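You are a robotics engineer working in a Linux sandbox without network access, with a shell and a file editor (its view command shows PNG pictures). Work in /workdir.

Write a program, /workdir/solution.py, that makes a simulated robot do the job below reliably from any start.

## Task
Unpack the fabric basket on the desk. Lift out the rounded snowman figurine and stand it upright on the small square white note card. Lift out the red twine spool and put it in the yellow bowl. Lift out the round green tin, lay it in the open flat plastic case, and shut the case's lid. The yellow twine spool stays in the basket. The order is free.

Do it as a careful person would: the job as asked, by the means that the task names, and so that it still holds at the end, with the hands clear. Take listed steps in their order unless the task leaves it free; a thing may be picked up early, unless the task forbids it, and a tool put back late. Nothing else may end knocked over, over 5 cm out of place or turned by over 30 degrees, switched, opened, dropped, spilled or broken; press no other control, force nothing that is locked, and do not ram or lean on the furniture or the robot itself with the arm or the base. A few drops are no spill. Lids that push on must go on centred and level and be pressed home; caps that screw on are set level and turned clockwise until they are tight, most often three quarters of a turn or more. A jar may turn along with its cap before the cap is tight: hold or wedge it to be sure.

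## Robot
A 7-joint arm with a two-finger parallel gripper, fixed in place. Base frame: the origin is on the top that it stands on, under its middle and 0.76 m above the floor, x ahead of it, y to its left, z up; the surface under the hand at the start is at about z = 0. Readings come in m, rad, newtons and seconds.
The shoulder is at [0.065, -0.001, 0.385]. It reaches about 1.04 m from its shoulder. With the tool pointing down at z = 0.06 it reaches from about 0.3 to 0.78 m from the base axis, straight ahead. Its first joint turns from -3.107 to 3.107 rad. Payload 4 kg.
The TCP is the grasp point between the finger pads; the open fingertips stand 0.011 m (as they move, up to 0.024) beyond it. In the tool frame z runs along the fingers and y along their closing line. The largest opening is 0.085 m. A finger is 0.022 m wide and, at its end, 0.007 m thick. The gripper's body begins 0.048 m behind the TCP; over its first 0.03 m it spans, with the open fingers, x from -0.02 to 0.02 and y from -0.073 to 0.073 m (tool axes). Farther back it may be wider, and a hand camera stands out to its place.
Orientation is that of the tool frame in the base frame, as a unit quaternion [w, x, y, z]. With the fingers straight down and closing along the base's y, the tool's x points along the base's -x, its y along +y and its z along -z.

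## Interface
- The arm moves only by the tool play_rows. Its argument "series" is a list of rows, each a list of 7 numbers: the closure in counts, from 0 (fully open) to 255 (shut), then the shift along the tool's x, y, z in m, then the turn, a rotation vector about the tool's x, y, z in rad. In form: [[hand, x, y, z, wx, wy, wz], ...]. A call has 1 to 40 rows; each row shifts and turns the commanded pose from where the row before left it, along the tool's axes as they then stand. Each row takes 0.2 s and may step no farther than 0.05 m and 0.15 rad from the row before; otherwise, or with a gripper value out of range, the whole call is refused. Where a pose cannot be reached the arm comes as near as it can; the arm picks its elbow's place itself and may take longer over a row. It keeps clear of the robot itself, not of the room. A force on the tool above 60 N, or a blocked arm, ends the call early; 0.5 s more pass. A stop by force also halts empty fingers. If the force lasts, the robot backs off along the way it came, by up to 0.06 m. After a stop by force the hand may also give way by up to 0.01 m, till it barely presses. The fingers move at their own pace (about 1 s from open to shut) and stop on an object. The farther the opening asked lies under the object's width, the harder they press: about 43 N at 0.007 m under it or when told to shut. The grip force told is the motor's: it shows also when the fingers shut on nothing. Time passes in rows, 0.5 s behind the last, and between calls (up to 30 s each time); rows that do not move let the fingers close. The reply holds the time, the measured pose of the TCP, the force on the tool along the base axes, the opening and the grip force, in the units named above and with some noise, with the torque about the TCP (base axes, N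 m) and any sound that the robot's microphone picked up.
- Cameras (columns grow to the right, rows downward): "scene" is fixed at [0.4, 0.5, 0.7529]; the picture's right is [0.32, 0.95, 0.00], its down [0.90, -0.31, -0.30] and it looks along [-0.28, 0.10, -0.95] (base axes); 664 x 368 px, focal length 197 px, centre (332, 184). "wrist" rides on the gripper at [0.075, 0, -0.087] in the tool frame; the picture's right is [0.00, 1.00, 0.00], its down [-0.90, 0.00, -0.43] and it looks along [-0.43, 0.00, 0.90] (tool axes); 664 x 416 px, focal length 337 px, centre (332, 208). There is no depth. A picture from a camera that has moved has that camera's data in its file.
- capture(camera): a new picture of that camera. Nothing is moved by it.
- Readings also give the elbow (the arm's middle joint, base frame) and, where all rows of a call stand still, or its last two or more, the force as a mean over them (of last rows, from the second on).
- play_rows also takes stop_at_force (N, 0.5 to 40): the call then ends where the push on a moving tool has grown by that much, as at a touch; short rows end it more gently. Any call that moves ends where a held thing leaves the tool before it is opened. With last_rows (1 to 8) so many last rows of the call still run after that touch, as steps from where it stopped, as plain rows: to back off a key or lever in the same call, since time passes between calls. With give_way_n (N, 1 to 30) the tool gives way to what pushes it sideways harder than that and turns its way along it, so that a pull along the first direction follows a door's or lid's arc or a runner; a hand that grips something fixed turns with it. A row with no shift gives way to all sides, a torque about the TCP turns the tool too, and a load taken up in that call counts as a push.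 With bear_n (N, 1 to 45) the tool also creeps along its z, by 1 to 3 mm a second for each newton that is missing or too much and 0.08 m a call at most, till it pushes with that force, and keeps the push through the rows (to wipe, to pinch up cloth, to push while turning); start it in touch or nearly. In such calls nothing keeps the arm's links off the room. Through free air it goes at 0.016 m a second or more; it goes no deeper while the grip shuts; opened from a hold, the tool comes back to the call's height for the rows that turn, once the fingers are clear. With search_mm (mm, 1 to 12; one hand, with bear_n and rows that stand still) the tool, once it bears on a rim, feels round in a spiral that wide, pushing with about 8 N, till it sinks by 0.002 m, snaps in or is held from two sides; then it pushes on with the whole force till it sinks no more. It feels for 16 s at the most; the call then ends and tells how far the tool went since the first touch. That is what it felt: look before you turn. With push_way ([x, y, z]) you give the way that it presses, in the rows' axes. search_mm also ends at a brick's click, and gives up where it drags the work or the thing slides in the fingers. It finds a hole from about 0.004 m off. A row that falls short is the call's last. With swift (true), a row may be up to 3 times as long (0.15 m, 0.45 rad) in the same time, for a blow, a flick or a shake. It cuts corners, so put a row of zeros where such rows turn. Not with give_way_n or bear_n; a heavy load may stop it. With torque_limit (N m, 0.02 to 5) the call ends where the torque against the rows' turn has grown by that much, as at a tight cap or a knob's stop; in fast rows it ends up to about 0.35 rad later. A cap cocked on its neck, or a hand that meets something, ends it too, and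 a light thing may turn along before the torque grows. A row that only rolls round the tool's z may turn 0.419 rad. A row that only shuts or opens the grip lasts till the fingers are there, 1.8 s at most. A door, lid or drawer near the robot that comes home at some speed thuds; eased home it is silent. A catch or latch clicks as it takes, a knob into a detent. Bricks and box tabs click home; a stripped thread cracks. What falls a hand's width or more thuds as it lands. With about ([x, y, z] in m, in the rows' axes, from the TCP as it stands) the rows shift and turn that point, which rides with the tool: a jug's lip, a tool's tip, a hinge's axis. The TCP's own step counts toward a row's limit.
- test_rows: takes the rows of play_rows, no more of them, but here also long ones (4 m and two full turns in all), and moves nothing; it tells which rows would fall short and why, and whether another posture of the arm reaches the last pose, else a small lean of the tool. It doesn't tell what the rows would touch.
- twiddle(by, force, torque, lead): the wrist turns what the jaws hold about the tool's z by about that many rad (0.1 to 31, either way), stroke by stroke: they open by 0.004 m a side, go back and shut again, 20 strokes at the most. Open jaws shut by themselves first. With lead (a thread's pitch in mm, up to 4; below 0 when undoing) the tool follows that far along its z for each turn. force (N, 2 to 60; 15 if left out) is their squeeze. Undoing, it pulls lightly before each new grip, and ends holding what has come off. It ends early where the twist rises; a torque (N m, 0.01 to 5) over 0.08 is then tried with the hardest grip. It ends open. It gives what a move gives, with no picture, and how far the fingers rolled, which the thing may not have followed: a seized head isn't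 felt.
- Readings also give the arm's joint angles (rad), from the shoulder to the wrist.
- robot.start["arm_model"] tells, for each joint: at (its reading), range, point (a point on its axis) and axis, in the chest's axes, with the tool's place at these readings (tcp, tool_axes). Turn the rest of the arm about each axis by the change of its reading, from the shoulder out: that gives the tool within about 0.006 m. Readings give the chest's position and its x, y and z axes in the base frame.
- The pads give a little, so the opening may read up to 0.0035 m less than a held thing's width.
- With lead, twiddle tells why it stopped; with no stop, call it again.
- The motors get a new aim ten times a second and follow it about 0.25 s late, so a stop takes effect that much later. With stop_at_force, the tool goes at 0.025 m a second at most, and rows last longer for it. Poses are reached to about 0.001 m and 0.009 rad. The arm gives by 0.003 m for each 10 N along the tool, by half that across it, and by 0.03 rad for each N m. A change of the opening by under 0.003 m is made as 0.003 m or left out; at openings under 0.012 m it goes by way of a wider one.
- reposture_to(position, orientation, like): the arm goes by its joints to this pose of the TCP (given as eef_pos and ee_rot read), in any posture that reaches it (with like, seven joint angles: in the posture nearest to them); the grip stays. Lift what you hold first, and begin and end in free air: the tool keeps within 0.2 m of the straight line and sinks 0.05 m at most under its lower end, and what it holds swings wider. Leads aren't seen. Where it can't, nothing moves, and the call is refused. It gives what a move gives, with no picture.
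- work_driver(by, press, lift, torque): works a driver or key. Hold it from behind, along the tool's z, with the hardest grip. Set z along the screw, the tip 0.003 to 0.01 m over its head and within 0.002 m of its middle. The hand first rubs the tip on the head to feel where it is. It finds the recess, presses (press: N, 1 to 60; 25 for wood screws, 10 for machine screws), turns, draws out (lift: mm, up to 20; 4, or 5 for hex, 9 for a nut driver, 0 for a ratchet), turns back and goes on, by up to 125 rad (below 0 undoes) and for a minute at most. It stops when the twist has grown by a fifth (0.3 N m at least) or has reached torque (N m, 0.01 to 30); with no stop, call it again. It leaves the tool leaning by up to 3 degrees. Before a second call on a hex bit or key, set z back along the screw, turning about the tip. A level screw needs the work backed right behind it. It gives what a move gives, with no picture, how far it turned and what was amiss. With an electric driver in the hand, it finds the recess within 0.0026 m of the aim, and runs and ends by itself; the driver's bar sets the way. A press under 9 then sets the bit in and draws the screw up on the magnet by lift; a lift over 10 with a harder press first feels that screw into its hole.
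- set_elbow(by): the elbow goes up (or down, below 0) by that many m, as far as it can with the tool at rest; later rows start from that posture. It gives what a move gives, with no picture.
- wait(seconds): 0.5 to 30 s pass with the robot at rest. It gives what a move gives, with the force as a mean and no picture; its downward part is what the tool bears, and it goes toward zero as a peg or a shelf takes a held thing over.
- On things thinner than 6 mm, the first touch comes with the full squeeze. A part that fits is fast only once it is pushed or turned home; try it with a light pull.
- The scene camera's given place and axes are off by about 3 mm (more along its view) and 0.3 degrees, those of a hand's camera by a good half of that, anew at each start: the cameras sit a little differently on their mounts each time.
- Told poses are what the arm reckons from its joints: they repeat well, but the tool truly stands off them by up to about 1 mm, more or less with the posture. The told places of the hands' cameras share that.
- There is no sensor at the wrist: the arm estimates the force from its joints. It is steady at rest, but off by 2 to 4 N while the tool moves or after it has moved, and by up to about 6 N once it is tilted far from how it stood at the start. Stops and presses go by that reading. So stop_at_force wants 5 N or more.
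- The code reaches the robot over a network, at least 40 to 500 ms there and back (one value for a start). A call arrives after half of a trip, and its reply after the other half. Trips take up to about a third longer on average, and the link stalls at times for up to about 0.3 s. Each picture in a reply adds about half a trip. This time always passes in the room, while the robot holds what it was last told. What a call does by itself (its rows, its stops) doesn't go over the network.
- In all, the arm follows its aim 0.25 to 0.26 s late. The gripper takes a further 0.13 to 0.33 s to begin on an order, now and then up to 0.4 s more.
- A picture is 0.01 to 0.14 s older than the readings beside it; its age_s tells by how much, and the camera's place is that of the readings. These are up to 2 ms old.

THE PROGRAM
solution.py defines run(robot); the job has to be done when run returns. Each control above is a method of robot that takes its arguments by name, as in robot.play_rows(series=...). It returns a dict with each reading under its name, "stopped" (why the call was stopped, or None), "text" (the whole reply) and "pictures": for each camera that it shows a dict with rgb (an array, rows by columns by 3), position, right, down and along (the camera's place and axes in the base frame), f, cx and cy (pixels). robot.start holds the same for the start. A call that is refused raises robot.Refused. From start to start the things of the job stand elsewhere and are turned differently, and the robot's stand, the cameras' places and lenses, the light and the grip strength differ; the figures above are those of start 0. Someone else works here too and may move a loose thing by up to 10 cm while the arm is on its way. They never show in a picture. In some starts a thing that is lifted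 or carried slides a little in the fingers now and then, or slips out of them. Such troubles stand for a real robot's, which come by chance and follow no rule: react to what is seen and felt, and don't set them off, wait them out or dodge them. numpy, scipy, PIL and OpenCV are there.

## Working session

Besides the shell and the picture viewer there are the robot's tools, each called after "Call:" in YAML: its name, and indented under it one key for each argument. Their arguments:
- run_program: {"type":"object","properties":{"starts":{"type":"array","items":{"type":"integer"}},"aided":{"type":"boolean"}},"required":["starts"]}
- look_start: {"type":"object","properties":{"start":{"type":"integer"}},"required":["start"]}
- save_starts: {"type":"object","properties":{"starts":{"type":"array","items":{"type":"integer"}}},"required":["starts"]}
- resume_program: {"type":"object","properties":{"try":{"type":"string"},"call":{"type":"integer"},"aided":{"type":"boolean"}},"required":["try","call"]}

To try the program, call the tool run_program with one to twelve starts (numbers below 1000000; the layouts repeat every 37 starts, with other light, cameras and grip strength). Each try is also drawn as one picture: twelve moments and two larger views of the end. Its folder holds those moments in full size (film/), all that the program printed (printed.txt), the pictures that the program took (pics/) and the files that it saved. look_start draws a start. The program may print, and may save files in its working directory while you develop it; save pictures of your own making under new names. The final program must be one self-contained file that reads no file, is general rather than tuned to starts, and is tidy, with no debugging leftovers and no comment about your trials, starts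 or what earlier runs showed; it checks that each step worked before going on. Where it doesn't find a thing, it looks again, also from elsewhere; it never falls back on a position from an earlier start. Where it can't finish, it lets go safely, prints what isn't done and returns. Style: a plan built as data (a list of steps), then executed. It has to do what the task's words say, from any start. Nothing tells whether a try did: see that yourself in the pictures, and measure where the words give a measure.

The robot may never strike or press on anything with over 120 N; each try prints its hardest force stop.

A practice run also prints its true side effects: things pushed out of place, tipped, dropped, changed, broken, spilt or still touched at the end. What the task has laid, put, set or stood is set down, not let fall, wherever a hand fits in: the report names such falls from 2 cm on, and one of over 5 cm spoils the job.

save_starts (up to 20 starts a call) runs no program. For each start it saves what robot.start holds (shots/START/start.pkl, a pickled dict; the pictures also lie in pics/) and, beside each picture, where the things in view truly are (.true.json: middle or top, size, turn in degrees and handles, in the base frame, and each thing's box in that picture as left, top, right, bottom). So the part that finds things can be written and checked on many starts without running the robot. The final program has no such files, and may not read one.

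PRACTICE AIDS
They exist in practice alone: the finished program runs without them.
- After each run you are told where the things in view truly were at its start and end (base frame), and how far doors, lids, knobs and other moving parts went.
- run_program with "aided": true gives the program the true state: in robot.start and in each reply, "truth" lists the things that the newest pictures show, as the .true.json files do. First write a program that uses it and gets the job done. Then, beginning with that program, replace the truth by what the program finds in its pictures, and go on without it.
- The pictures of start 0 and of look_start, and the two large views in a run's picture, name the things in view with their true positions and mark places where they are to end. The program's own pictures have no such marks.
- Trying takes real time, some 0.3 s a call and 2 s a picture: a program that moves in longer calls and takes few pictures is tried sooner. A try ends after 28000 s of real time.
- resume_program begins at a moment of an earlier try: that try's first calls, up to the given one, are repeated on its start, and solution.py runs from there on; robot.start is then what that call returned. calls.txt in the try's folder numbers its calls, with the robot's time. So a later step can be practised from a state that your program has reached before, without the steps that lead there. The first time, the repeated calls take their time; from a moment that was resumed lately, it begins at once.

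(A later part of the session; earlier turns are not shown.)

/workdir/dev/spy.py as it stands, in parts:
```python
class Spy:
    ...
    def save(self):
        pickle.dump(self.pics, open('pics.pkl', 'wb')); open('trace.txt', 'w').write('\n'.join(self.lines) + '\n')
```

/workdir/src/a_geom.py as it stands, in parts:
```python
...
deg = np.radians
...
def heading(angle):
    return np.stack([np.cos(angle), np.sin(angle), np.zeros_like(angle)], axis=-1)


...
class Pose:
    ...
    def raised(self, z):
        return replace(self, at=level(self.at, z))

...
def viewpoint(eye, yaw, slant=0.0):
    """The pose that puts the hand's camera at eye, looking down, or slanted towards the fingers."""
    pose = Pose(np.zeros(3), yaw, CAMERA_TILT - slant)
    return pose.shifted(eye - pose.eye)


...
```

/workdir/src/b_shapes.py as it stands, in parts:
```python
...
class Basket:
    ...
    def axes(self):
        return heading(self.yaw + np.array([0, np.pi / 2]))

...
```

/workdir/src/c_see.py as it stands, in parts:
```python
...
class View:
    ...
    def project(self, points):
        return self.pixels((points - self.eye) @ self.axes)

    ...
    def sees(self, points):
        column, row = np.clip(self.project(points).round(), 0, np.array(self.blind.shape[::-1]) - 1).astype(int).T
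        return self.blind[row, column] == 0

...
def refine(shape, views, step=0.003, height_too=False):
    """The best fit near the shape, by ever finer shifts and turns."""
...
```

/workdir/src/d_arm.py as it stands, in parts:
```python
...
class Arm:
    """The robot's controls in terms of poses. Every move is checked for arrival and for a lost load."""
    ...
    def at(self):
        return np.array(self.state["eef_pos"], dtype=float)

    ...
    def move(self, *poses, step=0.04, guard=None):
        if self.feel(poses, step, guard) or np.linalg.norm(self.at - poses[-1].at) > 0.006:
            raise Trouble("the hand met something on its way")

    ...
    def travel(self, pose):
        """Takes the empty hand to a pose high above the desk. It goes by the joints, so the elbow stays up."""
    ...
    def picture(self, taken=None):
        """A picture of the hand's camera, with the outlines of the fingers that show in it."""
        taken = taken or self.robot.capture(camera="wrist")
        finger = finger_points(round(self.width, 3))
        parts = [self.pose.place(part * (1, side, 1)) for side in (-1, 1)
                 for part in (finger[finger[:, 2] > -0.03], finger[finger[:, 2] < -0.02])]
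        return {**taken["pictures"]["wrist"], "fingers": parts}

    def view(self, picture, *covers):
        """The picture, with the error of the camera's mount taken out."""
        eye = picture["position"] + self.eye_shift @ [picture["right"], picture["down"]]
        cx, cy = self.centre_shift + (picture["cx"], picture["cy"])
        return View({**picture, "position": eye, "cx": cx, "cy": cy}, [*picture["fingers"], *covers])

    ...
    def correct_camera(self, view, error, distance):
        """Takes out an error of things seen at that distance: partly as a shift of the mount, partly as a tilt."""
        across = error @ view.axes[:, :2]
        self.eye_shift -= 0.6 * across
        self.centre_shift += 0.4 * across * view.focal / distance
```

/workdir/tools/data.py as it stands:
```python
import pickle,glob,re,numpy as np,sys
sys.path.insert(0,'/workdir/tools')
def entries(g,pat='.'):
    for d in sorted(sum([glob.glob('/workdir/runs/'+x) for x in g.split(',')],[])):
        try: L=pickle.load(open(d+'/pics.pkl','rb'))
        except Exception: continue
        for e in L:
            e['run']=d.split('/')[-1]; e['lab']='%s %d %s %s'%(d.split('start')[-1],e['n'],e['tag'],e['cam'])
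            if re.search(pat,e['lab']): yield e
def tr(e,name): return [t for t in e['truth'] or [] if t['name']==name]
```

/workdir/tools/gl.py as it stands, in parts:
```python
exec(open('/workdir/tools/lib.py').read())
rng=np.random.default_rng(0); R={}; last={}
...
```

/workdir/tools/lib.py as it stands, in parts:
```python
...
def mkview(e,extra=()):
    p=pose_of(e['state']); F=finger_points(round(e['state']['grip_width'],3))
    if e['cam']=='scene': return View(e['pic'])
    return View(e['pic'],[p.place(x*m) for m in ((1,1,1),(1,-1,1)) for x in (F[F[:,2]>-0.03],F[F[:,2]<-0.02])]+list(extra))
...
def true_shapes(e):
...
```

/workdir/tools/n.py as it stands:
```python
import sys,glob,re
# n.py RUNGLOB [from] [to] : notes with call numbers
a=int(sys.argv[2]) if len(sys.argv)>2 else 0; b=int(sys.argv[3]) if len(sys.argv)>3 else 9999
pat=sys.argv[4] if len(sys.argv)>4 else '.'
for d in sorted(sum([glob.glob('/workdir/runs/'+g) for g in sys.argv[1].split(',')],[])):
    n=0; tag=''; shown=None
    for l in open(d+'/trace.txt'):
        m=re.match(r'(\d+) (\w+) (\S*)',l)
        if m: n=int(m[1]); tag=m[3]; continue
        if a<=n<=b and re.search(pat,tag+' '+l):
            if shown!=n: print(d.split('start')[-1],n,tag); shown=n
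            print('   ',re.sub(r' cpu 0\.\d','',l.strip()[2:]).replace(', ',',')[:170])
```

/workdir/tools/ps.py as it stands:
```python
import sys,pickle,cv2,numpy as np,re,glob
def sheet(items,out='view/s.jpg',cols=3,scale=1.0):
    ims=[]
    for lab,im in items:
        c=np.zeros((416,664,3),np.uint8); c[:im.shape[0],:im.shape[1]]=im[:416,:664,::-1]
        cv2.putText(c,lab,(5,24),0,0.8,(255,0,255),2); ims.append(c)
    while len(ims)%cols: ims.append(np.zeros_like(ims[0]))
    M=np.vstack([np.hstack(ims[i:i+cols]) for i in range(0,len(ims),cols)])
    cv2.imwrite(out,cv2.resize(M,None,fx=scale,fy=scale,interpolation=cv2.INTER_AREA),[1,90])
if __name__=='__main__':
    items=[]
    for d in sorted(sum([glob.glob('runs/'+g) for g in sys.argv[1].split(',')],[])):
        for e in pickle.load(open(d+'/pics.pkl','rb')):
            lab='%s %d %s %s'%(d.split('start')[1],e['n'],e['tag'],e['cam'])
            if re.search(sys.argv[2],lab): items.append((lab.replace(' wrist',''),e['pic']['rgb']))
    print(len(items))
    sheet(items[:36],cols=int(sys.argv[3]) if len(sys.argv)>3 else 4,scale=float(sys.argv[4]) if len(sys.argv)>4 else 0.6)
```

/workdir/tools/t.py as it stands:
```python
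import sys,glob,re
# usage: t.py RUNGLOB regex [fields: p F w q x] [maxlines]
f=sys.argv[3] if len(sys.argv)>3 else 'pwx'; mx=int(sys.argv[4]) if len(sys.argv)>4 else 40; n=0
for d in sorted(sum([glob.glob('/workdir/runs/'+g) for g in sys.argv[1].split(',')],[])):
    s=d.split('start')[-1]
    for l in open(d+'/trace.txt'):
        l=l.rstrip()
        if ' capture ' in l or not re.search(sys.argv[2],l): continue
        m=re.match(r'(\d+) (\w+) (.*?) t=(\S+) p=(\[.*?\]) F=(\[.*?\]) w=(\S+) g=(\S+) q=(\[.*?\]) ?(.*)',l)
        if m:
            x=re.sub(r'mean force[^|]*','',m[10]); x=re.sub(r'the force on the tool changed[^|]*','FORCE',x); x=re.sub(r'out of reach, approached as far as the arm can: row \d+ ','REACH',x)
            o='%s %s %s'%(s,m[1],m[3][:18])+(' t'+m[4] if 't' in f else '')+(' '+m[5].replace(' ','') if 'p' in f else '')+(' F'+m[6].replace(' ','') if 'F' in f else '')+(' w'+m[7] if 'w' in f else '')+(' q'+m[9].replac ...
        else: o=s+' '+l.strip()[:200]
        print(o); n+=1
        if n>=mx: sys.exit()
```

Call:
run_program:
  starts: [80,76,78,79,81,83,87,88]
  aided: true

```text
start 80: the program ran to its end; ended at 272 s after 108 calls; force stops 0; side effects: none; picture: runs/016_start80/film.png
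truly, at the start (base frame, m): snowman figurine middle [0.424, 0.24, 0.109], turned 135.0 degrees; note card middle [0.605, 0.244, 0.0], turned 170.0 degrees; twine spool middle [0.361, 0.311, 0.068], turned 135.0 degrees; glazed bowl middle [0.573, 0.389, 0.026], turned 135.0 degrees; ring tin middle [0.304, 0.247, 0.049], turned 135.0 degrees; project case top [0.221, 0.554, 0.003], turned -134.0 degrees; project case lid middle [0.287, 0.491, 0.163], turned to 80.0 degrees (shut 0.0, open 88.0); fabric basket middle [0.361, 0.247, 0.113], turned 135.0 degrees
truly, at the end (base frame, m): snowman figurine middle [0.606, 0.244, 0.073], turned 134.0 degrees; twine spool middle [0.572, 0.388, 0.038], turned -154.0 degrees; glazed bowl middle [0.573, 0.389, 0.026], turned 135.0 degrees; ring tin middle [0.211, 0.564, 0.028], turned -125.0 degrees; project case top [0.221, 0.555, 0.003], turned -134.0 degrees; project case lid middle [0.22, 0.555, 0.053], turned to -0.0 degrees (shut 0.0, open 88.0); grey curtain middle [0.077, 0.619, 0.672], its own corners [[-0.148, 0.421, 0.041], [0.272, 0.829, 0.037], [0.227, 0.805, 1.305], [-0.109, 0.47, 1.305]], 3% lying open; project case middle [0.221, 0.555, 0.025], turned -134.0 degrees; paper pad middle [0.241, 0.576, 0.01], turned -128.0 degrees; pearl pack middle [0.141, 0.471, 0.009], turned -134.0 degrees
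truly, parts that move: project case lid turns from 0 (shut) to 88 (open) degrees: 80 at the start, -0 to 80 on the way, -0 at the end; floor lamp neck turns from -100 (shut) to 0 (open) degrees: -0 at the start, -0 to -0 on the way, -0 at the end
call 108 the job is done

start 76: the program ran to its end; ended at 280 s after 108 calls; force stops 0; side effects: none; picture: runs/016_start76/film.png
truly, at the start (base frame, m): snowman figurine middle [0.46, 0.205, 0.109], turned 135.0 degrees; note card middle [0.64, 0.209, 0.0], turned 170.0 degrees; twine spool middle [0.396, 0.276, 0.068], turned 135.0 degrees; glazed bowl middle [0.596, 0.357, 0.026], turned 48.0 degrees; ring tin middle [0.339, 0.212, 0.049], turned 135.0 degrees; project case top [0.25, 0.493, 0.003], turned 45.0 degrees; project case lid middle [0.184, 0.558, 0.163], turned to 80.0 degrees (shut 0.0, open 88.0); grey curtain middle [0.112, 0.584, 0.672], its own corners [[-0.113, 0.385, 0.041], [0.308, 0.794, 0.037], [0.262, 0.77, 1.305], [-0.074, 0.434, 1.305]], 3% lying open; fabric basket middle [0.396, 0.212, 0.113], turned 135.0 degrees
truly, at the end (base frame, m): snowman figurine middle [0.64, 0.209, 0.073], turned 125.0 degrees; note card middle [0.64, 0.209, 0.0], turned 170.0 degrees; twine spool middle [0.595, 0.358, 0.038], turned -144.0 degrees; glazed bowl middle [0.596, 0.357, 0.026], turned 48.0 degrees; ring tin middle [0.259, 0.485, 0.028], turned 110.0 degrees; project case top [0.25, 0.493, 0.003], turned 45.0 degrees; project case lid middle [0.251, 0.492, 0.053], turned to -0.0 degrees (shut 0.0, open 88.0); project case middle [0.25, 0.493, 0.025], turned 45.0 degrees; paper pad middle [0.228, 0.472, 0.01], turned 51.0 degrees; fabric basket middle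 [0.396, 0.212, 0.113], turned 135.0 degrees; pearl pack middle [0.331, 0.574, 0.009], turned 45.0 degrees; tab box middle [0.491, 0.421, 0.028], turned 55.0 degrees; pocket folder middle [0.385, 0.23, 0.022], turned 48.0 degrees; pocket folder middle [0.382, 0.219, 0.028], turned 52.0 degrees; pocket folder middle [0.4, 0.244, 0.01], turned 50.0 degrees; pocket folder middle [0.403, 0.233, 0.016], turned 44.0 degrees
truly, parts that move: project case lid turns from 0 (shut) to 88 (open) degrees: 80 at the start, -0 to 80 on the way, -0 at the end; floor lamp neck turns from -100 (shut) to 0 (open) degrees: -0 at the start, -0 to -0 on the way, -0 at the end
call 108 the job is done

start 78: the program ran to its end; ended at 264 s after 107 calls; force stops 0; side effects: none; picture: runs/016_start78/film.png
truly, at the start (base frame, m): snowman figurine middle [0.389, 0.276, 0.109], turned 135.0 degrees; note card middle [0.569, 0.279, 0.0], turned 170.0 degrees; twine spool middle [0.325, 0.346, 0.068], turned 135.0 degrees; glazed bowl middle [0.532, 0.413, 0.026], turned 139.0 degrees; ring tin middle [0.269, 0.283, 0.049], turned 135.0 degrees; project case top [0.179, 0.564, 0.003], turned 45.0 degrees; project case lid middle [0.114, 0.629, 0.163], turned to 80.0 degrees (shut 0.0, open 88.0); fabric basket middle [0.325, 0.283, 0.113], turned 135.0 degrees; twine spool middle [0.325, 0.212, 0.068], turned 135.0 degrees; pocket folder middle [0.311, 0.29, 0.028], turned 52.0 degrees
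truly, at the end (base frame, m): snowman figurine middle [0.57, 0.278, 0.073], turned 118.0 degrees; note card middle [0.569, 0.279, 0.0], turned 170.0 degrees; twine spool middle [0.532, 0.412, 0.038], turned -145.0 degrees; glazed bowl middle [0.532, 0.413, 0.026], turned 139.0 degrees; ring tin middle [0.188, 0.554, 0.028], turned 105.0 degrees; project case top [0.179, 0.564, 0.003], turned 45.0 degrees; project case lid middle [0.18, 0.563, 0.053], turned to -0.0 degrees (shut 0.0, open 88.0); project case middle [0.179, 0.564, 0.025], turned 45.0 degrees; paper pad middle [0.158, 0.542, 0.01], turned 51.0 degrees; fabric basket middle [0.325, 0.283, 0.113], turned 135.0 degrees; pearl pack middle [0.26, 0.645, 0.009], turned 45.0 degrees; tab box middle [0.421, 0.491, 0.028], turned 55.0 degrees; pocket folder middle [0.315, 0.3, 0.022], turned 48.0 degrees; pocket folder middle [0.311, 0.29, 0.028], turned 52.0 degrees; grey curtain middle [0.041, 0.655, 0.672], its own corners [[-0.183, 0.456, 0.041], [0.237, 0.865, 0.037], [0.192, 0.841, 1.305], [-0.144, 0.505, 1.305]], 3% lying open; pocket folder middle [0.329, 0.315, 0.01], turned 50.0 degrees
truly, parts that move: project case lid turns from 0 (shut) to 88 (open) degrees: 80 at the start, -0 to 80 on the way, -0 at the end; floor lamp neck turns from -100 (shut) to 0 (open) degrees: -0 at the start, -0 to -0 on the way, -0 at the end
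call 107 the job is done

start 79: the program ran to its end; ended at 289 s after 107 calls; force stops 0; side effects: none; picture: runs/016_start79/film.png
truly, at the start (base frame, m): snowman figurine middle [0.424, 0.24, 0.109], turned 135.0 degrees; note card middle [0.605, 0.244, 0.0], turned 170.0 degrees; twine spool middle [0.361, 0.311, 0.068], turned 135.0 degrees; glazed bowl middle [0.556, 0.391, 0.026], turned 48.0 degrees; ring tin middle [0.304, 0.247, 0.049], turned 135.0 degrees; project case top [0.214, 0.528, 0.003], turned 45.0 degrees; project case lid middle [0.149, 0.593, 0.163], turned to 80.0 degrees (shut 0.0, open 88.0); twine spool middle [0.361, 0.177, 0.068], turned 135.0 degrees; fabric basket middle [0.361, 0.247, 0.113], turned 135.0 degrees
truly, at the end (base frame, m): ring tin middle [0.225, 0.518, 0.028], turned 110.0 degrees; project case lid middle [0.215, 0.527, 0.053], turned to -0.0 degrees (shut 0.0, open 88.0); project case middle [0.214, 0.528, 0.025], turned 45.0 degrees; paper pad middle [0.193, 0.507, 0.01], turned 51.0 degrees; fabric basket middle [0.361, 0.247, 0.113], turned 135.0 degrees; pearl pack middle [0.296, 0.61, 0.009], turned 45.0 degrees; tab box middle [0.456, 0.456, 0.028], turned 55.0 degrees; pocket folder middle [0.35, 0.265, 0.022], turned 48.0 degrees; pocket folder middle [0.347, 0.255, 0.028], turned 52.0 degrees; grey curtain middle [0.077, 0.619, 0.672], its own corners [[-0.148, 0.421, 0.041], [0.272, 0.829, 0.037], [0.227, 0.805, 1.305], [-0.109, 0.47, 1.305]], 3% lying open; pocket folder middle [0.364, 0.279, 0.01], turned 50.0 degrees; pocket folder middle [0.368, 0.269, 0.016], turned 44.0 degrees; pocket folder middle [0.368, 0.29, 0.004], turned 42.0 degrees
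truly, parts that move: project case lid turns from 0 (shut) to 88 (open) degrees: 80 at the start, -0 to 80 on the way, -0 at the end; floor lamp neck turns from -100 (shut) to 0 (open) degrees: -0 at the start, -0 to -0 on the way, -0 at the end
call 107 the job is done

start 81: the program ran to its end; ended at 384 s after 142 calls; force stops 0; side effects: none; picture: runs/016_start81/film.png
truly, at the start (base frame, m): snowman figurine middle [0.495, 0.17, 0.109], turned 135.0 degrees; note card middle [0.675, 0.173, 0.0], turned 170.0 degrees; twine spool middle [0.431, 0.24, 0.068], turned 135.0 degrees; glazed bowl middle [0.651, 0.29, 0.026], turned 134.0 degrees; ring tin middle [0.375, 0.177, 0.049], turned 135.0 degrees; project case top [0.285, 0.457, 0.003], turned 45.0 degrees; project case lid middle [0.22, 0.523, 0.163], turned to 80.0 degrees (shut 0.0, open 88.0); grey curtain middle [0.147, 0.549, 0.672], its own corners [[-0.077, 0.35, 0.041], [0.343, 0.759, 0.037], [0.298, 0.735, 1.305], [-0.038, 0.399, 1.305]], 3% lying open; paper pad middle [0.264, 0.436, 0.01], turned 51.0 degrees; project case middle [0.285, 0.457, 0.025], turned 45.0 degrees; eraser middle [0.064, 0.29, 0.005], turned 165.0 degrees
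truly, at the end (base frame, m): snowman figurine middle [0.676, 0.174, 0.073], turned 138.0 degrees; note card middle [0.675, 0.173, 0.0], turned 170.0 degrees; twine spool middle [0.65, 0.29, 0.038], turned -23.0 degrees; glazed bowl middle [0.651, 0.29, 0.026], turned 134.0 degrees; ring tin middle [0.293, 0.449, 0.028], turned 118.0 degrees; project case top [0.285, 0.458, 0.003], turned 45.0 degrees; project case lid middle [0.286, 0.457, 0.053], turned to -0.0 degrees (shut 0.0, open 88.0); project case middle [0.285, 0.458, 0.025], turned 45.0 degrees; paper pad middle [0.264, 0.436, 0.01], turned 51.0 degrees; fabric basket middle [0.432, 0.177, 0.113], turned 135.0 degrees; pearl pack middle [0.366, 0.539, 0.009], turned 45.0 degrees; tab box middle [0.527, 0.385, 0.028], turned 55.0 degrees; pocket folder middle [0.421, 0.195, 0.022], turned 48.0 degrees; pocket folder middle [0.418, 0.184, 0.028], turned 52.0 degrees; grey curtain middle [0.147, 0.549, 0.672], its own corners [[-0.077, 0.35, 0.041], [0.343, 0.759, 0.037], [0.298, 0.735, 1.305], [-0.038, 0.399, 1.305]], 3% lying open; pocket folder middle [0.435, 0.209, 0.01], turned 50.0 degrees
truly, parts that move: project case lid turns from 0 (shut) to 88 (open) degrees: 80 at the start, -0 to 80 on the way, -0 at the end
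call 29 trouble: the snowman slipped out of the fingers
call 73 trouble: a pose was out of the arm's reach
call 142 the job is done

start 83: the program ran to its end; ended at 294 s after 111 calls; force stops 0; side effects: none; picture: runs/016_start83/film.png
truly, at the start (base frame, m): snowman figurine middle [0.46, 0.205, 0.109], turned 135.0 degrees; note card middle [0.64, 0.209, 0.0], turned 170.0 degrees; twine spool middle [0.396, 0.276, 0.068], turned 135.0 degrees; glazed bowl middle [0.62, 0.337, 0.026], turned 50.0 degrees; ring tin middle [0.339, 0.212, 0.049], turned 135.0 degrees; project case top [0.25, 0.493, 0.003], turned 45.0 degrees; project case lid middle [0.184, 0.558, 0.163], turned to 80.0 degrees (shut 0.0, open 88.0); fabric basket middle [0.396, 0.212, 0.113], turned 135.0 degrees; twine spool middle [0.396, 0.141, 0.068], turned 135.0 degrees; floor lamp neck middle [0.865, 0.317, 0.45], turned to -0.0 degrees (shut -100.0, open 0.0); pocket folder middle [0.382, 0.219, 0.028], turned 52.0 degrees; pocket folder middle [0.385, 0.23, 0.022], turned 48.0 degrees; pocket folder middle [0.403, 0.233, 0.016], turned 44.0 degrees; pocket folder middle [0.4, 0.244, 0.01], turned 50.0 degrees; floor lamp power button middle [0.859, 0.335, 0.225], slid to -0.0 (shut 0.0, open 0.002); pocket folder middle [0.403, 0.255, 0.004], turned 42.0 degrees
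truly, at the end (base frame, m): snowman figurine middle [0.641, 0.21, 0.073], turned 135.0 degrees; note card middle [0.64, 0.209, 0.0], turned 170.0 degrees; twine spool middle [0.619, 0.336, 0.038], turned -155.0 degrees; glazed bowl middle [0.62, 0.337, 0.026], turned 50.0 degrees; ring tin middle [0.26, 0.483, 0.028], turned 111.0 degrees; project case lid middle [0.251, 0.492, 0.053], turned to -0.0 degrees (shut 0.0, open 88.0); project case middle [0.25, 0.493, 0.025], turned 45.0 degrees; paper pad middle [0.228, 0.472, 0.01], turned 51.0 degrees; fabric basket middle [0.396, 0.212, 0.113], turned 135.0 degrees; pearl pack middle [0.331, 0.574, 0.009], turned 45.0 degrees; tab box middle [0.491, 0.421, 0.028], turned 55.0 degrees; pocket folder middle [0.385, 0.23, 0.022], turned 48.0 degrees; pocket folder middle [0.382, 0.219, 0.028], turned 52.0 degrees; pocket folder middle [0.4, 0.244, 0.01], turned 50.0 degrees; pocket folder middle [0.403, 0.233, 0.016], turned 44.0 degrees; pocket folder middle [0.403, 0.255, 0.004], turned 42.0 degrees
truly, parts that move: project case lid turns from 0 (shut) to 88 (open) degrees: 80 at the start, -0 to 80 on the way, -0 at the end; floor lamp neck turns from -100 (shut) to 0 (open) degrees: -0 at the start, -0 to -0 on the way, -0 at the end; floor lamp power button slides from 0 (shut) to 2 (open) mm: -0 at the start, -0 to -0 on the way, -0 at the end
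call 111 the job is done

start 87: the program ran to its end; ended at 1387 s after 378 calls; force stops 0; side effects: none; picture: runs/016_start87/film.png
truly, at the start (base frame, m): snowman figurine middle [0.424, 0.17, 0.109], turned 135.0 degrees; note card middle [0.605, 0.173, 0.0], turned 170.0 degrees; twine spool middle [0.361, 0.24, 0.068], turned 135.0 degrees; glazed bowl middle [0.573, 0.318, 0.026], turned 135.0 degrees; ring tin middle [0.304, 0.177, 0.049], turned 135.0 degrees; project case top [0.214, 0.457, 0.003], turned 45.0 degrees; project case lid middle [0.149, 0.523, 0.163], turned to 80.0 degrees (shut 0.0, open 88.0); grey curtain middle [0.077, 0.549, 0.672], its own corners [[-0.148, 0.35, 0.041], [0.272, 0.759, 0.037], [0.227, 0.735, 1.305], [-0.109, 0.399, 1.305]], 3% lying open; fabric basket middle [0.361, 0.177, 0.113], turned 135.0 degrees
truly, at the end (base frame, m): snowman figurine middle [0.424, 0.17, 0.109], turned 135.0 degrees; note card middle [0.605, 0.173, 0.0], turned 170.0 degrees; twine spool middle [0.572, 0.32, 0.038], turned 136.0 degrees; glazed bowl middle [0.573, 0.318, 0.026], turned 135.0 degrees; ring tin middle [0.219, 0.449, 0.028], turned 68.0 degrees; project case top [0.214, 0.458, 0.003], turned 45.0 degrees; project case lid middle [0.215, 0.457, 0.053], turned to -0.0 degrees (shut 0.0, open 88.0); twine spool middle [0.361, 0.106, 0.068], turned 135.0 degrees; fabric basket middle [0.361, 0.177, 0.113], turned 135.0 degrees; pocket folder middle [0.347, 0.184, 0.028], turned 52.0 degrees; pocket folder middle [0.35, 0.195, 0.022], turned 48.0 degrees; pocket folder middle [0.368, 0.198, 0.016], turned 44.0 degrees; pocket folder middle [0.364, 0.209, 0.01], turned 50.0 degrees; pocket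 folder middle [0.368, 0.219, 0.004], turned 42.0 degrees
truly, parts that move: project case lid turns from 0 (shut) to 88 (open) degrees: 80 at the start, -0 to 80 on the way, -0 at the end
call 39 trouble: the note card was not found
call 61 trouble: the note card was not found
call 81 trouble: the note card was not found
call 105 trouble: the note card was not found
call 127 trouble: the note card was not found
call 159 trouble: the hand met something on its way
call 170 trouble: the hand met something on its way
call 245 trouble: the note card was not found
call 275 trouble: the note card was not found
call 309 trouble: the note card was not found
call 339 trouble: the note card was not found
call 377 trouble: the note card was not found
call 378 not done: stand the snowman on the note card

start 88: the program ran to its end; ended at 297 s after 111 calls; force stops 0; side effects: none; picture: runs/016_start88/film.png
truly, at the start (base frame, m): snowman figurine middle [0.354, 0.311, 0.109], turned 135.0 degrees; note card middle [0.534, 0.315, 0.0], turned 170.0 degrees; twine spool middle [0.29, 0.382, 0.068], turned 135.0 degrees; glazed bowl middle [0.486, 0.451, 0.026], turned 135.0 degrees; ring tin middle [0.233, 0.318, 0.049], turned 135.0 degrees; project case top [0.144, 0.599, 0.003], turned 45.0 degrees; project case lid middle [0.078, 0.664, 0.163], turned to 80.0 degrees (shut 0.0, open 88.0); floor lamp neck middle [0.759, 0.424, 0.45], turned to -0.0 degrees (shut -100.0, open 0.0); fabric basket middle [0.29, 0.318, 0.113], turned 135.0 degrees; twine spool middle [0.29, 0.247, 0.068], turned 135.0 degrees
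truly, at the end (base frame, m): snowman figurine middle [0.533, 0.316, 0.073], turned 115.0 degrees; note card middle [0.534, 0.315, 0.0], turned 170.0 degrees; twine spool middle [0.484, 0.453, 0.038], turned -144.0 degrees; glazed bowl middle [0.486, 0.451, 0.026], turned 135.0 degrees; ring tin middle [0.154, 0.59, 0.028], turned 65.0 degrees; project case top [0.144, 0.599, 0.003], turned 45.0 degrees; project case lid middle [0.144, 0.598, 0.053], turned to -0.0 degrees (shut 0.0, open 88.0); project case middle [0.144, 0.599, 0.025], turned 45.0 degrees; paper pad middle [0.122, 0.578, 0.01], turned 51.0 degrees; fabric basket middle [0.29, 0.318, 0.113], turned 135.0 degrees; pearl pack middle [0.225, 0.68, 0.009], turned 45.0 degrees; tab box middle [0.385, 0.527, 0.028], turned 55.0 degrees; pocket folder middle [0.279, 0.336, 0.022], turned 48.0 degrees; pocket folder middle [0.276, 0.325, 0.028], turned 52.0 degrees; grey curtain middle [0.006, 0.69, 0.672], its own corners [[-0.219, 0.491, 0.041], [0.202, 0.9, 0.037], [0.156, 0.876, 1.305], [-0.18, 0.54, 1.305]], 3% lying open; pocket folder middle [0.293, 0.35, 0.01], turned 50.0 degrees
truly, parts that move: project case lid turns from 0 (shut) to 88 (open) degrees: 80 at the start, -0 to 80 on the way, -0 at the end; floor lamp neck turns from -100 (shut) to 0 (open) degrees: -0 at the start, -0 to -0 on the way, -0 at the end
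call 107 the job is done
```

```bash
cd /workdir; python3 tools/n.py 016_start87 13 23 'card' | cut -c1-90; python3 tools/ps.py 016_start87 '^87 (4|8|15|17|19|21) ' 3 0.7; python3 tools/t.py 016_start81 '^(2[7-9]|7[0-6]) |plan_(over|sett).*0.29' pwqx 14; python3 tools/t.py 016_start87 '^(159|170) |plan_grasp' pwx 6
```

```text
87 15 locate:bowl
    search 0.29 note card [0.46,0.5126,0.0] yaw 45.0 cpu 4.7
87 17 locate:card
    search 0.42 note card [0.5196,0.468,0.0] yaw 136.5
87 19 locate:card
    search 0.39 note card [0.5252,0.4493,0.0] yaw 43.0
87 21 locate:card
    search 0.41 note card [0.5192,0.4684,0.0] yaw 136.7
87 23 locate:card
    search 0.37 note card [0.5257,0.449,0.0] yaw 41.2
6
81 27 pick:snowman [0.4949,0.1704,0.1464] w0.0403 q[0.4,0.6,-0.1,2.1,0.6,0.2,-1.0] 
81 28 pick:snowman [0.4943,0.1707,0.1573] w0.0401 q[0.4,0.6,-0.1,2.0,0.6,0.3,-0.9] 
81 29 pick:snowman [0.4677,0.1692,0.2428] w0.012 q[0.3,0.4,-0.3,2.0,0.5,0.5,-0.9] stopped in row 4: the held thing left the tool; the commanded pose is 
81 71 put:bowl/sight:bow [0.6194,0.2601,0.2749] w0.0461 q[0.2,0.7,-0.2,1.3,-0.1,1.0,-2.2] 
81 # plan_setting [0.65, 0.29, 0.05] yaw 95 pitch -16 roll 1.20 cpu 0.1
81 73 put:bowl [0.6335,0.2753,0.2742] w0.0461 q[0.4,1.3,-0.2,0.0,0.1,2.0,-0.5] REACH(row 16: joint 4, 6 at its end (1 is at the shoulder);
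81 74 recover/put_back [0.4168,0.1867,0.2749] w0.0451 q[0.3,0.3,-0.0,2.0,-0.4,0.7,-1.9] 
81 75 recover/put_back [0.4283,0.2297,0.1156] w0.0451 q[0.3,0.7,-0.2,2.1,-0.5,0.2,-1.8] 
81 76 recover/put_back/t [0.4313,0.2413,0.0788] w0.0451 q[0.3,0.8,-0.2,2.1,-0.5,0.1,-1.7] stopped in row 16: FORCE
81 # plan_overlook [0.59, 0.29, 0.274] yaw 249 pitch -12 roll -2.44 via z 0.27 cpu 0.4
81 # plan_setting [0.65, 0.291, 0.05] yaw 89 pitch -12 roll 1.09 cpu 0.1
81 # plan_setting [0.293, 0.449, 0.04] yaw -24 pitch -8 roll -1.51 cpu 0.2
87 # plan_grasp [0.36, 0.24, 0.084] yaw -96 pitch -8 roll -2.36 cpu 5.0
87 # plan_grasp [0.304, 0.177, 0.066] yaw 36 pitch -4 roll -0.01 cpu 4.4
87 159 pick:tin [0.3098,0.1807,0.1588] w0.0824 stopped in row 3: FORCE
87 # plan_grasp [0.304, 0.177, 0.066] yaw 18 pitch 0 roll -0.32 cpu 4.3
87 170 pick:tin [0.3045,0.1771,0.1117] w0.0824 stopped in row 1: FORCE
87 # plan_grasp [0.304, 0.177, 0.066] yaw 36 pitch -12 roll -0.01 cpu 5.0
```

View /workdir/view/s.jpg

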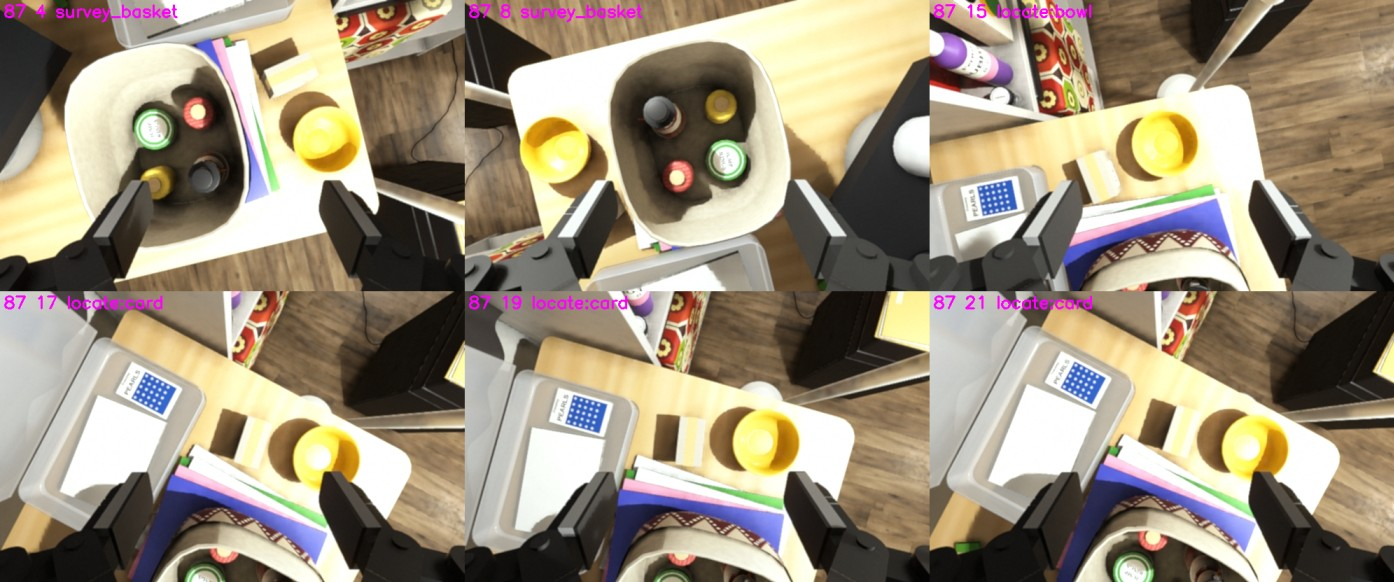

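```bash
cd /workdir && cat > tools/cr.py <<'E'
exec(open('/workdir/tools/lib.py').read())
out=[];seen=[];card=None
E=list(entries(sys.argv[1]))
for e in E:
    S=true_shapes(e); card=S.get('note card',card)
for e in E:
    v=mkview(e); u=v.project(card.at)
    if not v.sees(card.at[None])[0] or not tr(e,'note card'): continue
    key=np.r_[v.eye,0.1*v.axes[:,0]]
    if any(np.linalg.norm(key-k)<0.03 for k in seen): continue
    seen.append(key); r=0.075*v.focal/np.linalg.norm(v.eye-card.at)
    im=cv2.warpAffine(e['pic']['rgb'],np.array([[70/r,0,70-70*u[0]/r],[0,70/r,70-70*u[1]/r]]),(140,140),flags=cv2.INTER_CUBIC)[...,::-1].copy()
    d=v.eye-card.at; sc=refine(card,[v]).score
    cv2.putText(im,'%d %s %.2f'%(e['n'],e['cam'][0],sc),(2,12),0,.42,(200,0,200),1); cv2.putText(im,'%.2f %.2f %.2f'%tuple(d),(2,135),0,.42,(200,0,0),1); out.append(im)
out=out[:40]
while len(out)%8: out.append(out[0]*0)
cv2.imwrite('view/s.jpg',np.vstack([np.hstack(out[i:i+8]) for i in range(0,len(out),8)]),[1,95])
E
python3 tools/cr.py 016_start87
```

```text
(no output)
```

View /workdir/view/s.jpg

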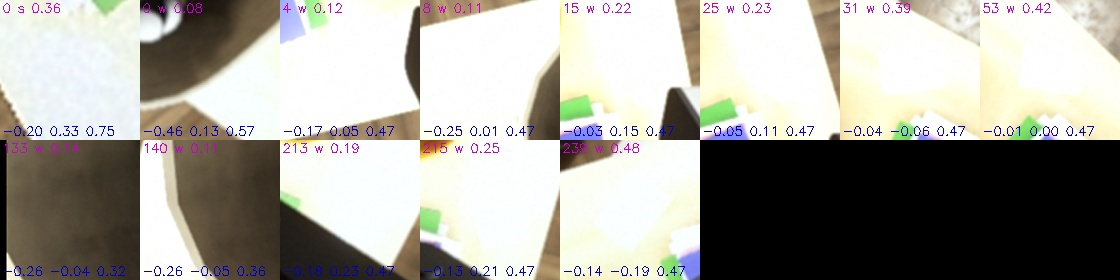

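```bash
cd /workdir && cat src/a_geom.py src/b_shapes.py src/c_see.py src/d_arm.py dev/spy.py > solution.py && cat >> solution.py <<'E'

import pickle
def run(robot):
    spy = Spy(robot); arm = Arm(spy)
    C = np.array([0.605, 0.173, 0.0])
    try:
        for dx, dy, z, yaw in [(0, 0, .36, 0), (0, 0, .28, 0), (0, 0, .22, 0), (.08, 0, .47, 0), (.16, 0, .47, 0), (.08, 0, .3, 0), (.14, 0, .3, 0), (.08, -.08, .3, -45), (0, -.12, .3, -90), (.08, .08, .3, 45),
                               (.1, -.1, .47, -45), (0, -.18, .47, -90), (0, 0, .3, 90), (0, 0, .3, -90), (.08, 0, .3, 90), (.08, 0, .3, -90), (.04, 0, .4, 165), (.0, 0, .3, 165), (-.06, 0, .3, 165)]:
            off = np.array([dx, dy, z]); slant = np.arctan2(np.array([dx, dy, 0]) @ heading(deg(float(yaw))), z)
            p = viewpoint(C + off, deg(float(yaw)), max(slant, deg(15) if z < .35 else 0))
            if not p.in_reach: print('skip', off, yaw); continue
            spy.tag = '%s %d' % (off.tolist(), yaw)
            try:
                arm.travel(p.raised(max(p.at[2], 0.35))); arm.move(p, guard=7); arm.picture()
            except Trouble as t: print(spy.tag, t)
    finally: spy.save()
E
python3 - <<'E'
import sys; sys.path.insert(0,'/workdir/tools')
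from data import *
print([(e['n'],int(e['pic']['rgb'].mean())) for e in entries('016_start87','wrist') if e['n']<30 or 128<e['n']<150])
E
```

```text
[(0, 124), (2, 131), (4, 137), (6, 128), (8, 141), (11, 120), (13, 108), (15, 144), (17, 139), (19, 139), (21, 140), (23, 134), (25, 141), (27, 113), (29, 144), (129, 138), (133, 129), (135, 79), (140, 118), (142, 136), (145, 143)]
```

Call:
resume_program:
  try: "016_start87"
  call: 2
  aided: true

```text
start 87: the program ran to its end; ended at 230 s after 67 calls; force stops 0; side effects: none; picture: runs/017_start87/film.png
truly, at the start (base frame, m): snowman figurine middle [0.424, 0.17, 0.109], turned 135.0 degrees; note card middle [0.605, 0.173, 0.0], turned 170.0 degrees; twine spool middle [0.361, 0.24, 0.068], turned 135.0 degrees; glazed bowl middle [0.573, 0.318, 0.026], turned 135.0 degrees; ring tin middle [0.304, 0.177, 0.049], turned 135.0 degrees; project case top [0.214, 0.457, 0.003], turned 45.0 degrees; project case lid middle [0.149, 0.523, 0.163], turned to 80.0 degrees (shut 0.0, open 88.0); grey curtain middle [0.077, 0.549, 0.672], its own corners [[-0.148, 0.35, 0.041], [0.272, 0.759, 0.037], [0.227, 0.735, 1.305], [-0.109, 0.399, 1.305]], 3% lying open; fabric basket middle [0.361, 0.177, 0.113], turned 135.0 degrees
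truly, at the end (base frame, m): snowman figurine middle [0.424, 0.17, 0.109], turned 135.0 degrees; note card middle [0.605, 0.173, 0.0], turned 170.0 degrees; twine spool middle [0.361, 0.24, 0.068], turned 135.0 degrees; glazed bowl middle [0.573, 0.318, 0.026], turned 135.0 degrees; ring tin middle [0.304, 0.177, 0.049], turned 135.0 degrees; project case top [0.214, 0.457, 0.003], turned 45.0 degrees; project case lid middle [0.149, 0.523, 0.163], turned to 80.0 degrees (shut 0.0, open 88.0); fabric basket middle [0.361, 0.177, 0.113], turned 135.0 degrees; twine spool middle [0.361, 0.106, 0.068], turned 135.0 degrees; pocket folder middle [0.368, 0.198, 0.016], turned 44.0 degrees; pocket folder middle [0.364, 0.209, 0.01], turned 50.0 degrees; pocket folder middle [0.347, 0.184, 0.028], turned 52.0 degrees; pocket folder middle [0.35, 0.194, 0.022], turned 48.0 degrees; pocket folder middle [0.368, 0.219, 0.004], turned 42.0 degrees; tab box middle [0.456, 0.385, 0.028], turned 55.0 degrees
truly, parts that move: project case lid turns from 0 (shut) to 88 (open) degrees: 80 at the start, 80 to 80 on the way, 80 at the end; floor lamp neck turns from -100 (shut) to 0 (open) degrees: -0 at the start, -0 to -0 on the way, -0 at the end; floor lamp power button slides from 0 (shut) to 2 (open) mm: -0 at the start, -0 to -0 on the way, -0 at the end
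skip [0.04 0.   0.4 ] 165
```

```bash
cd /workdir && sed -i 's/<0.03 for k/<0.012 for k/' tools/cr.py && python3 tools/cr.py 017_start87 && cp view/s.jpg view/a.jpg && python3 tools/ps.py 017_start87 'wrist' 5 0.337 && python3 -c "
import cv2,numpy as np
a=cv2.imread('view/a.jpg');b=cv2.imread('view/s.jpg');b=cv2.resize(b,(a.shape[1],b.shape[0]));cv2.imwrite('view/s.jpg',np.vstack([a,b]),[1,92])"
```

```text
19
```

View /workdir/view/s.jpg

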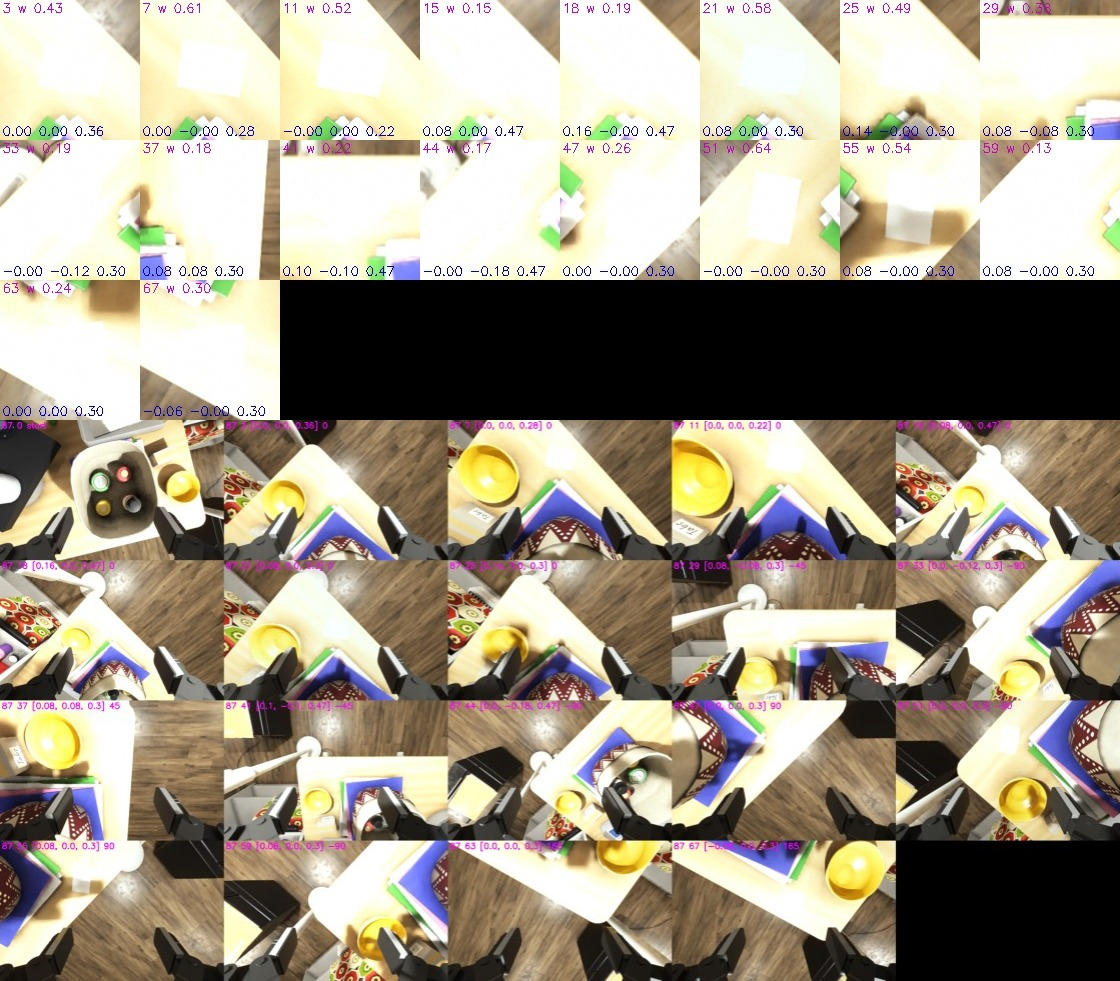

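```bash
cd /workdir && cat > tools/fz.py <<'E'
exec(open('/workdir/tools/lib.py').read())
for d in sorted(sum([glob.glob('runs/'+g) for g in sys.argv[1].split(',')],[])):
    E=list(entries(d[5:],'wrist')); sv=[e for e in E if e['tag']=='survey_basket'][:3]; bw=[e for e in E if e['tag']=='locate:bowl'][-1]
    class R: start=None
    arm=Arm(R); pic=lambda e:(setattr(arm,'state',e['state']),arm.picture({'pictures':{'wrist':e['pic']}}))[1]
    P=[pic(e) for e in sv]; S=true_shapes(sv[1]); th=[S[k] for k in ('tin','red spool','yellow spool','snowman')]
    a,b,c=map(arm.view,P); th=[refine(refine(t,[b]).shape,[a,b],height_too=True).shape for t in th]
    arm.correct_camera(b,np.median([(refine(t,[b]).shape.at-refine(t,[c]).shape.at)/2 for t in th],axis=0),.43)
    V=[arm.view(p) for p in P]; zs=[refine(t,V,height_too=True).shape.at[2]-.037 for t in th]
    bowl=true_shapes(bw)['bowl']; vb=arm.view(pic(bw))
    zb=[refine(bowl,vs,height_too=True).shape.at[2] for vs in (V+[vb],[V[2],vb],V)]
    zr=refine(S['basket'],V,height_too=True).shape.at[2]-.196
    print(d[5:],'things',(1000*np.array(zs)).round(1),'med %.1f'%(1000*np.median(zs)),'bowl',(1000*np.array(zb)).round(1),'rim %.1f'%(1000*zr))
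E
python3 tools/fz.py '011*,012*,013*,016*'
```

```text
011_start3 things [ 0.9 -2.5 -3.5 -2.8] med -2.6 bowl [-0.8 -2.5 -1.2] rim -2.1
012_start75 things [ 3.   0.9  0.  -1.2] med 0.5 bowl [-1.2  0.8  0. ] rim -1.2
012_start85 things [6.2 2.8 1.  4.8] med 3.8 bowl [2.2 1.3 3.3] rim 3.2
013_start74 things [ 7.4  4.9  0.7 -0.6] med 2.8 bowl [1.3 2.2 3.3] rim 2.1
013_start80 things [5.3 3.1 2.6 2.6] med 2.9 bowl [ 0.  -0.8  0.8] rim 0.0
013_start82 things [ 2.2 -0.4 -3.9 -2.3] med -1.4 bowl [-1.2 -0.1  0. ] rim -0.8
013_start84 things [ 2.4  1.4 -3.2 -1.7] med -0.1 bowl [-5.2 -5.2 -4.4] rim -2.2
013_start86 things [-4.1 -6.8 -7.1 -7.5] med -7.0 bowl [-6.8 -6.8 -6.8] rim -5.5
013_start91 things [4.5 2.4 2.8 0. ] med 2.6 bowl [-1.2 -1.9  0.2] rim 0.0
016_start76 things [ 3.6 -0.9 -3.4 -2.6] med -1.7 bowl [-0.8 -0.8 -1.2] rim -1.9
016_start78 things [ 3.4  0.1 -1.4 -0.3] med -0.1 bowl [1.3 1.3 3.3] rim 0.8
016_start79 things [ 1.6  0.2 -1.1 -1.3] med -0.5 bowl [-1.2 -1.3  0. ] rim 0.0
016_start80 things [5.3 3.2 2.9 1.7] med 3.0 bowl [-1.2 -0.8  0. ] rim 0.0
016_start81 things [ 1.  -0.4 -1.9 -1.4] med -0.9 bowl [-3.3 -4.2 -2.5] rim -2.2
016_start83 things [ 1.  -2.2 -0.5 -2.9] med -1.4 bowl [0.  2.2 2.5] rim 0.0
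016_start87 things [7.5 5.8 5.3 1.4] med 5.5 bowl [ 0.  -1.2 -1.3] rim 1.3
016_start88 things [8.3 3.7 2.  2.4] med 3.1 bowl [1.2 1.3 1.2] rim 0.0
```

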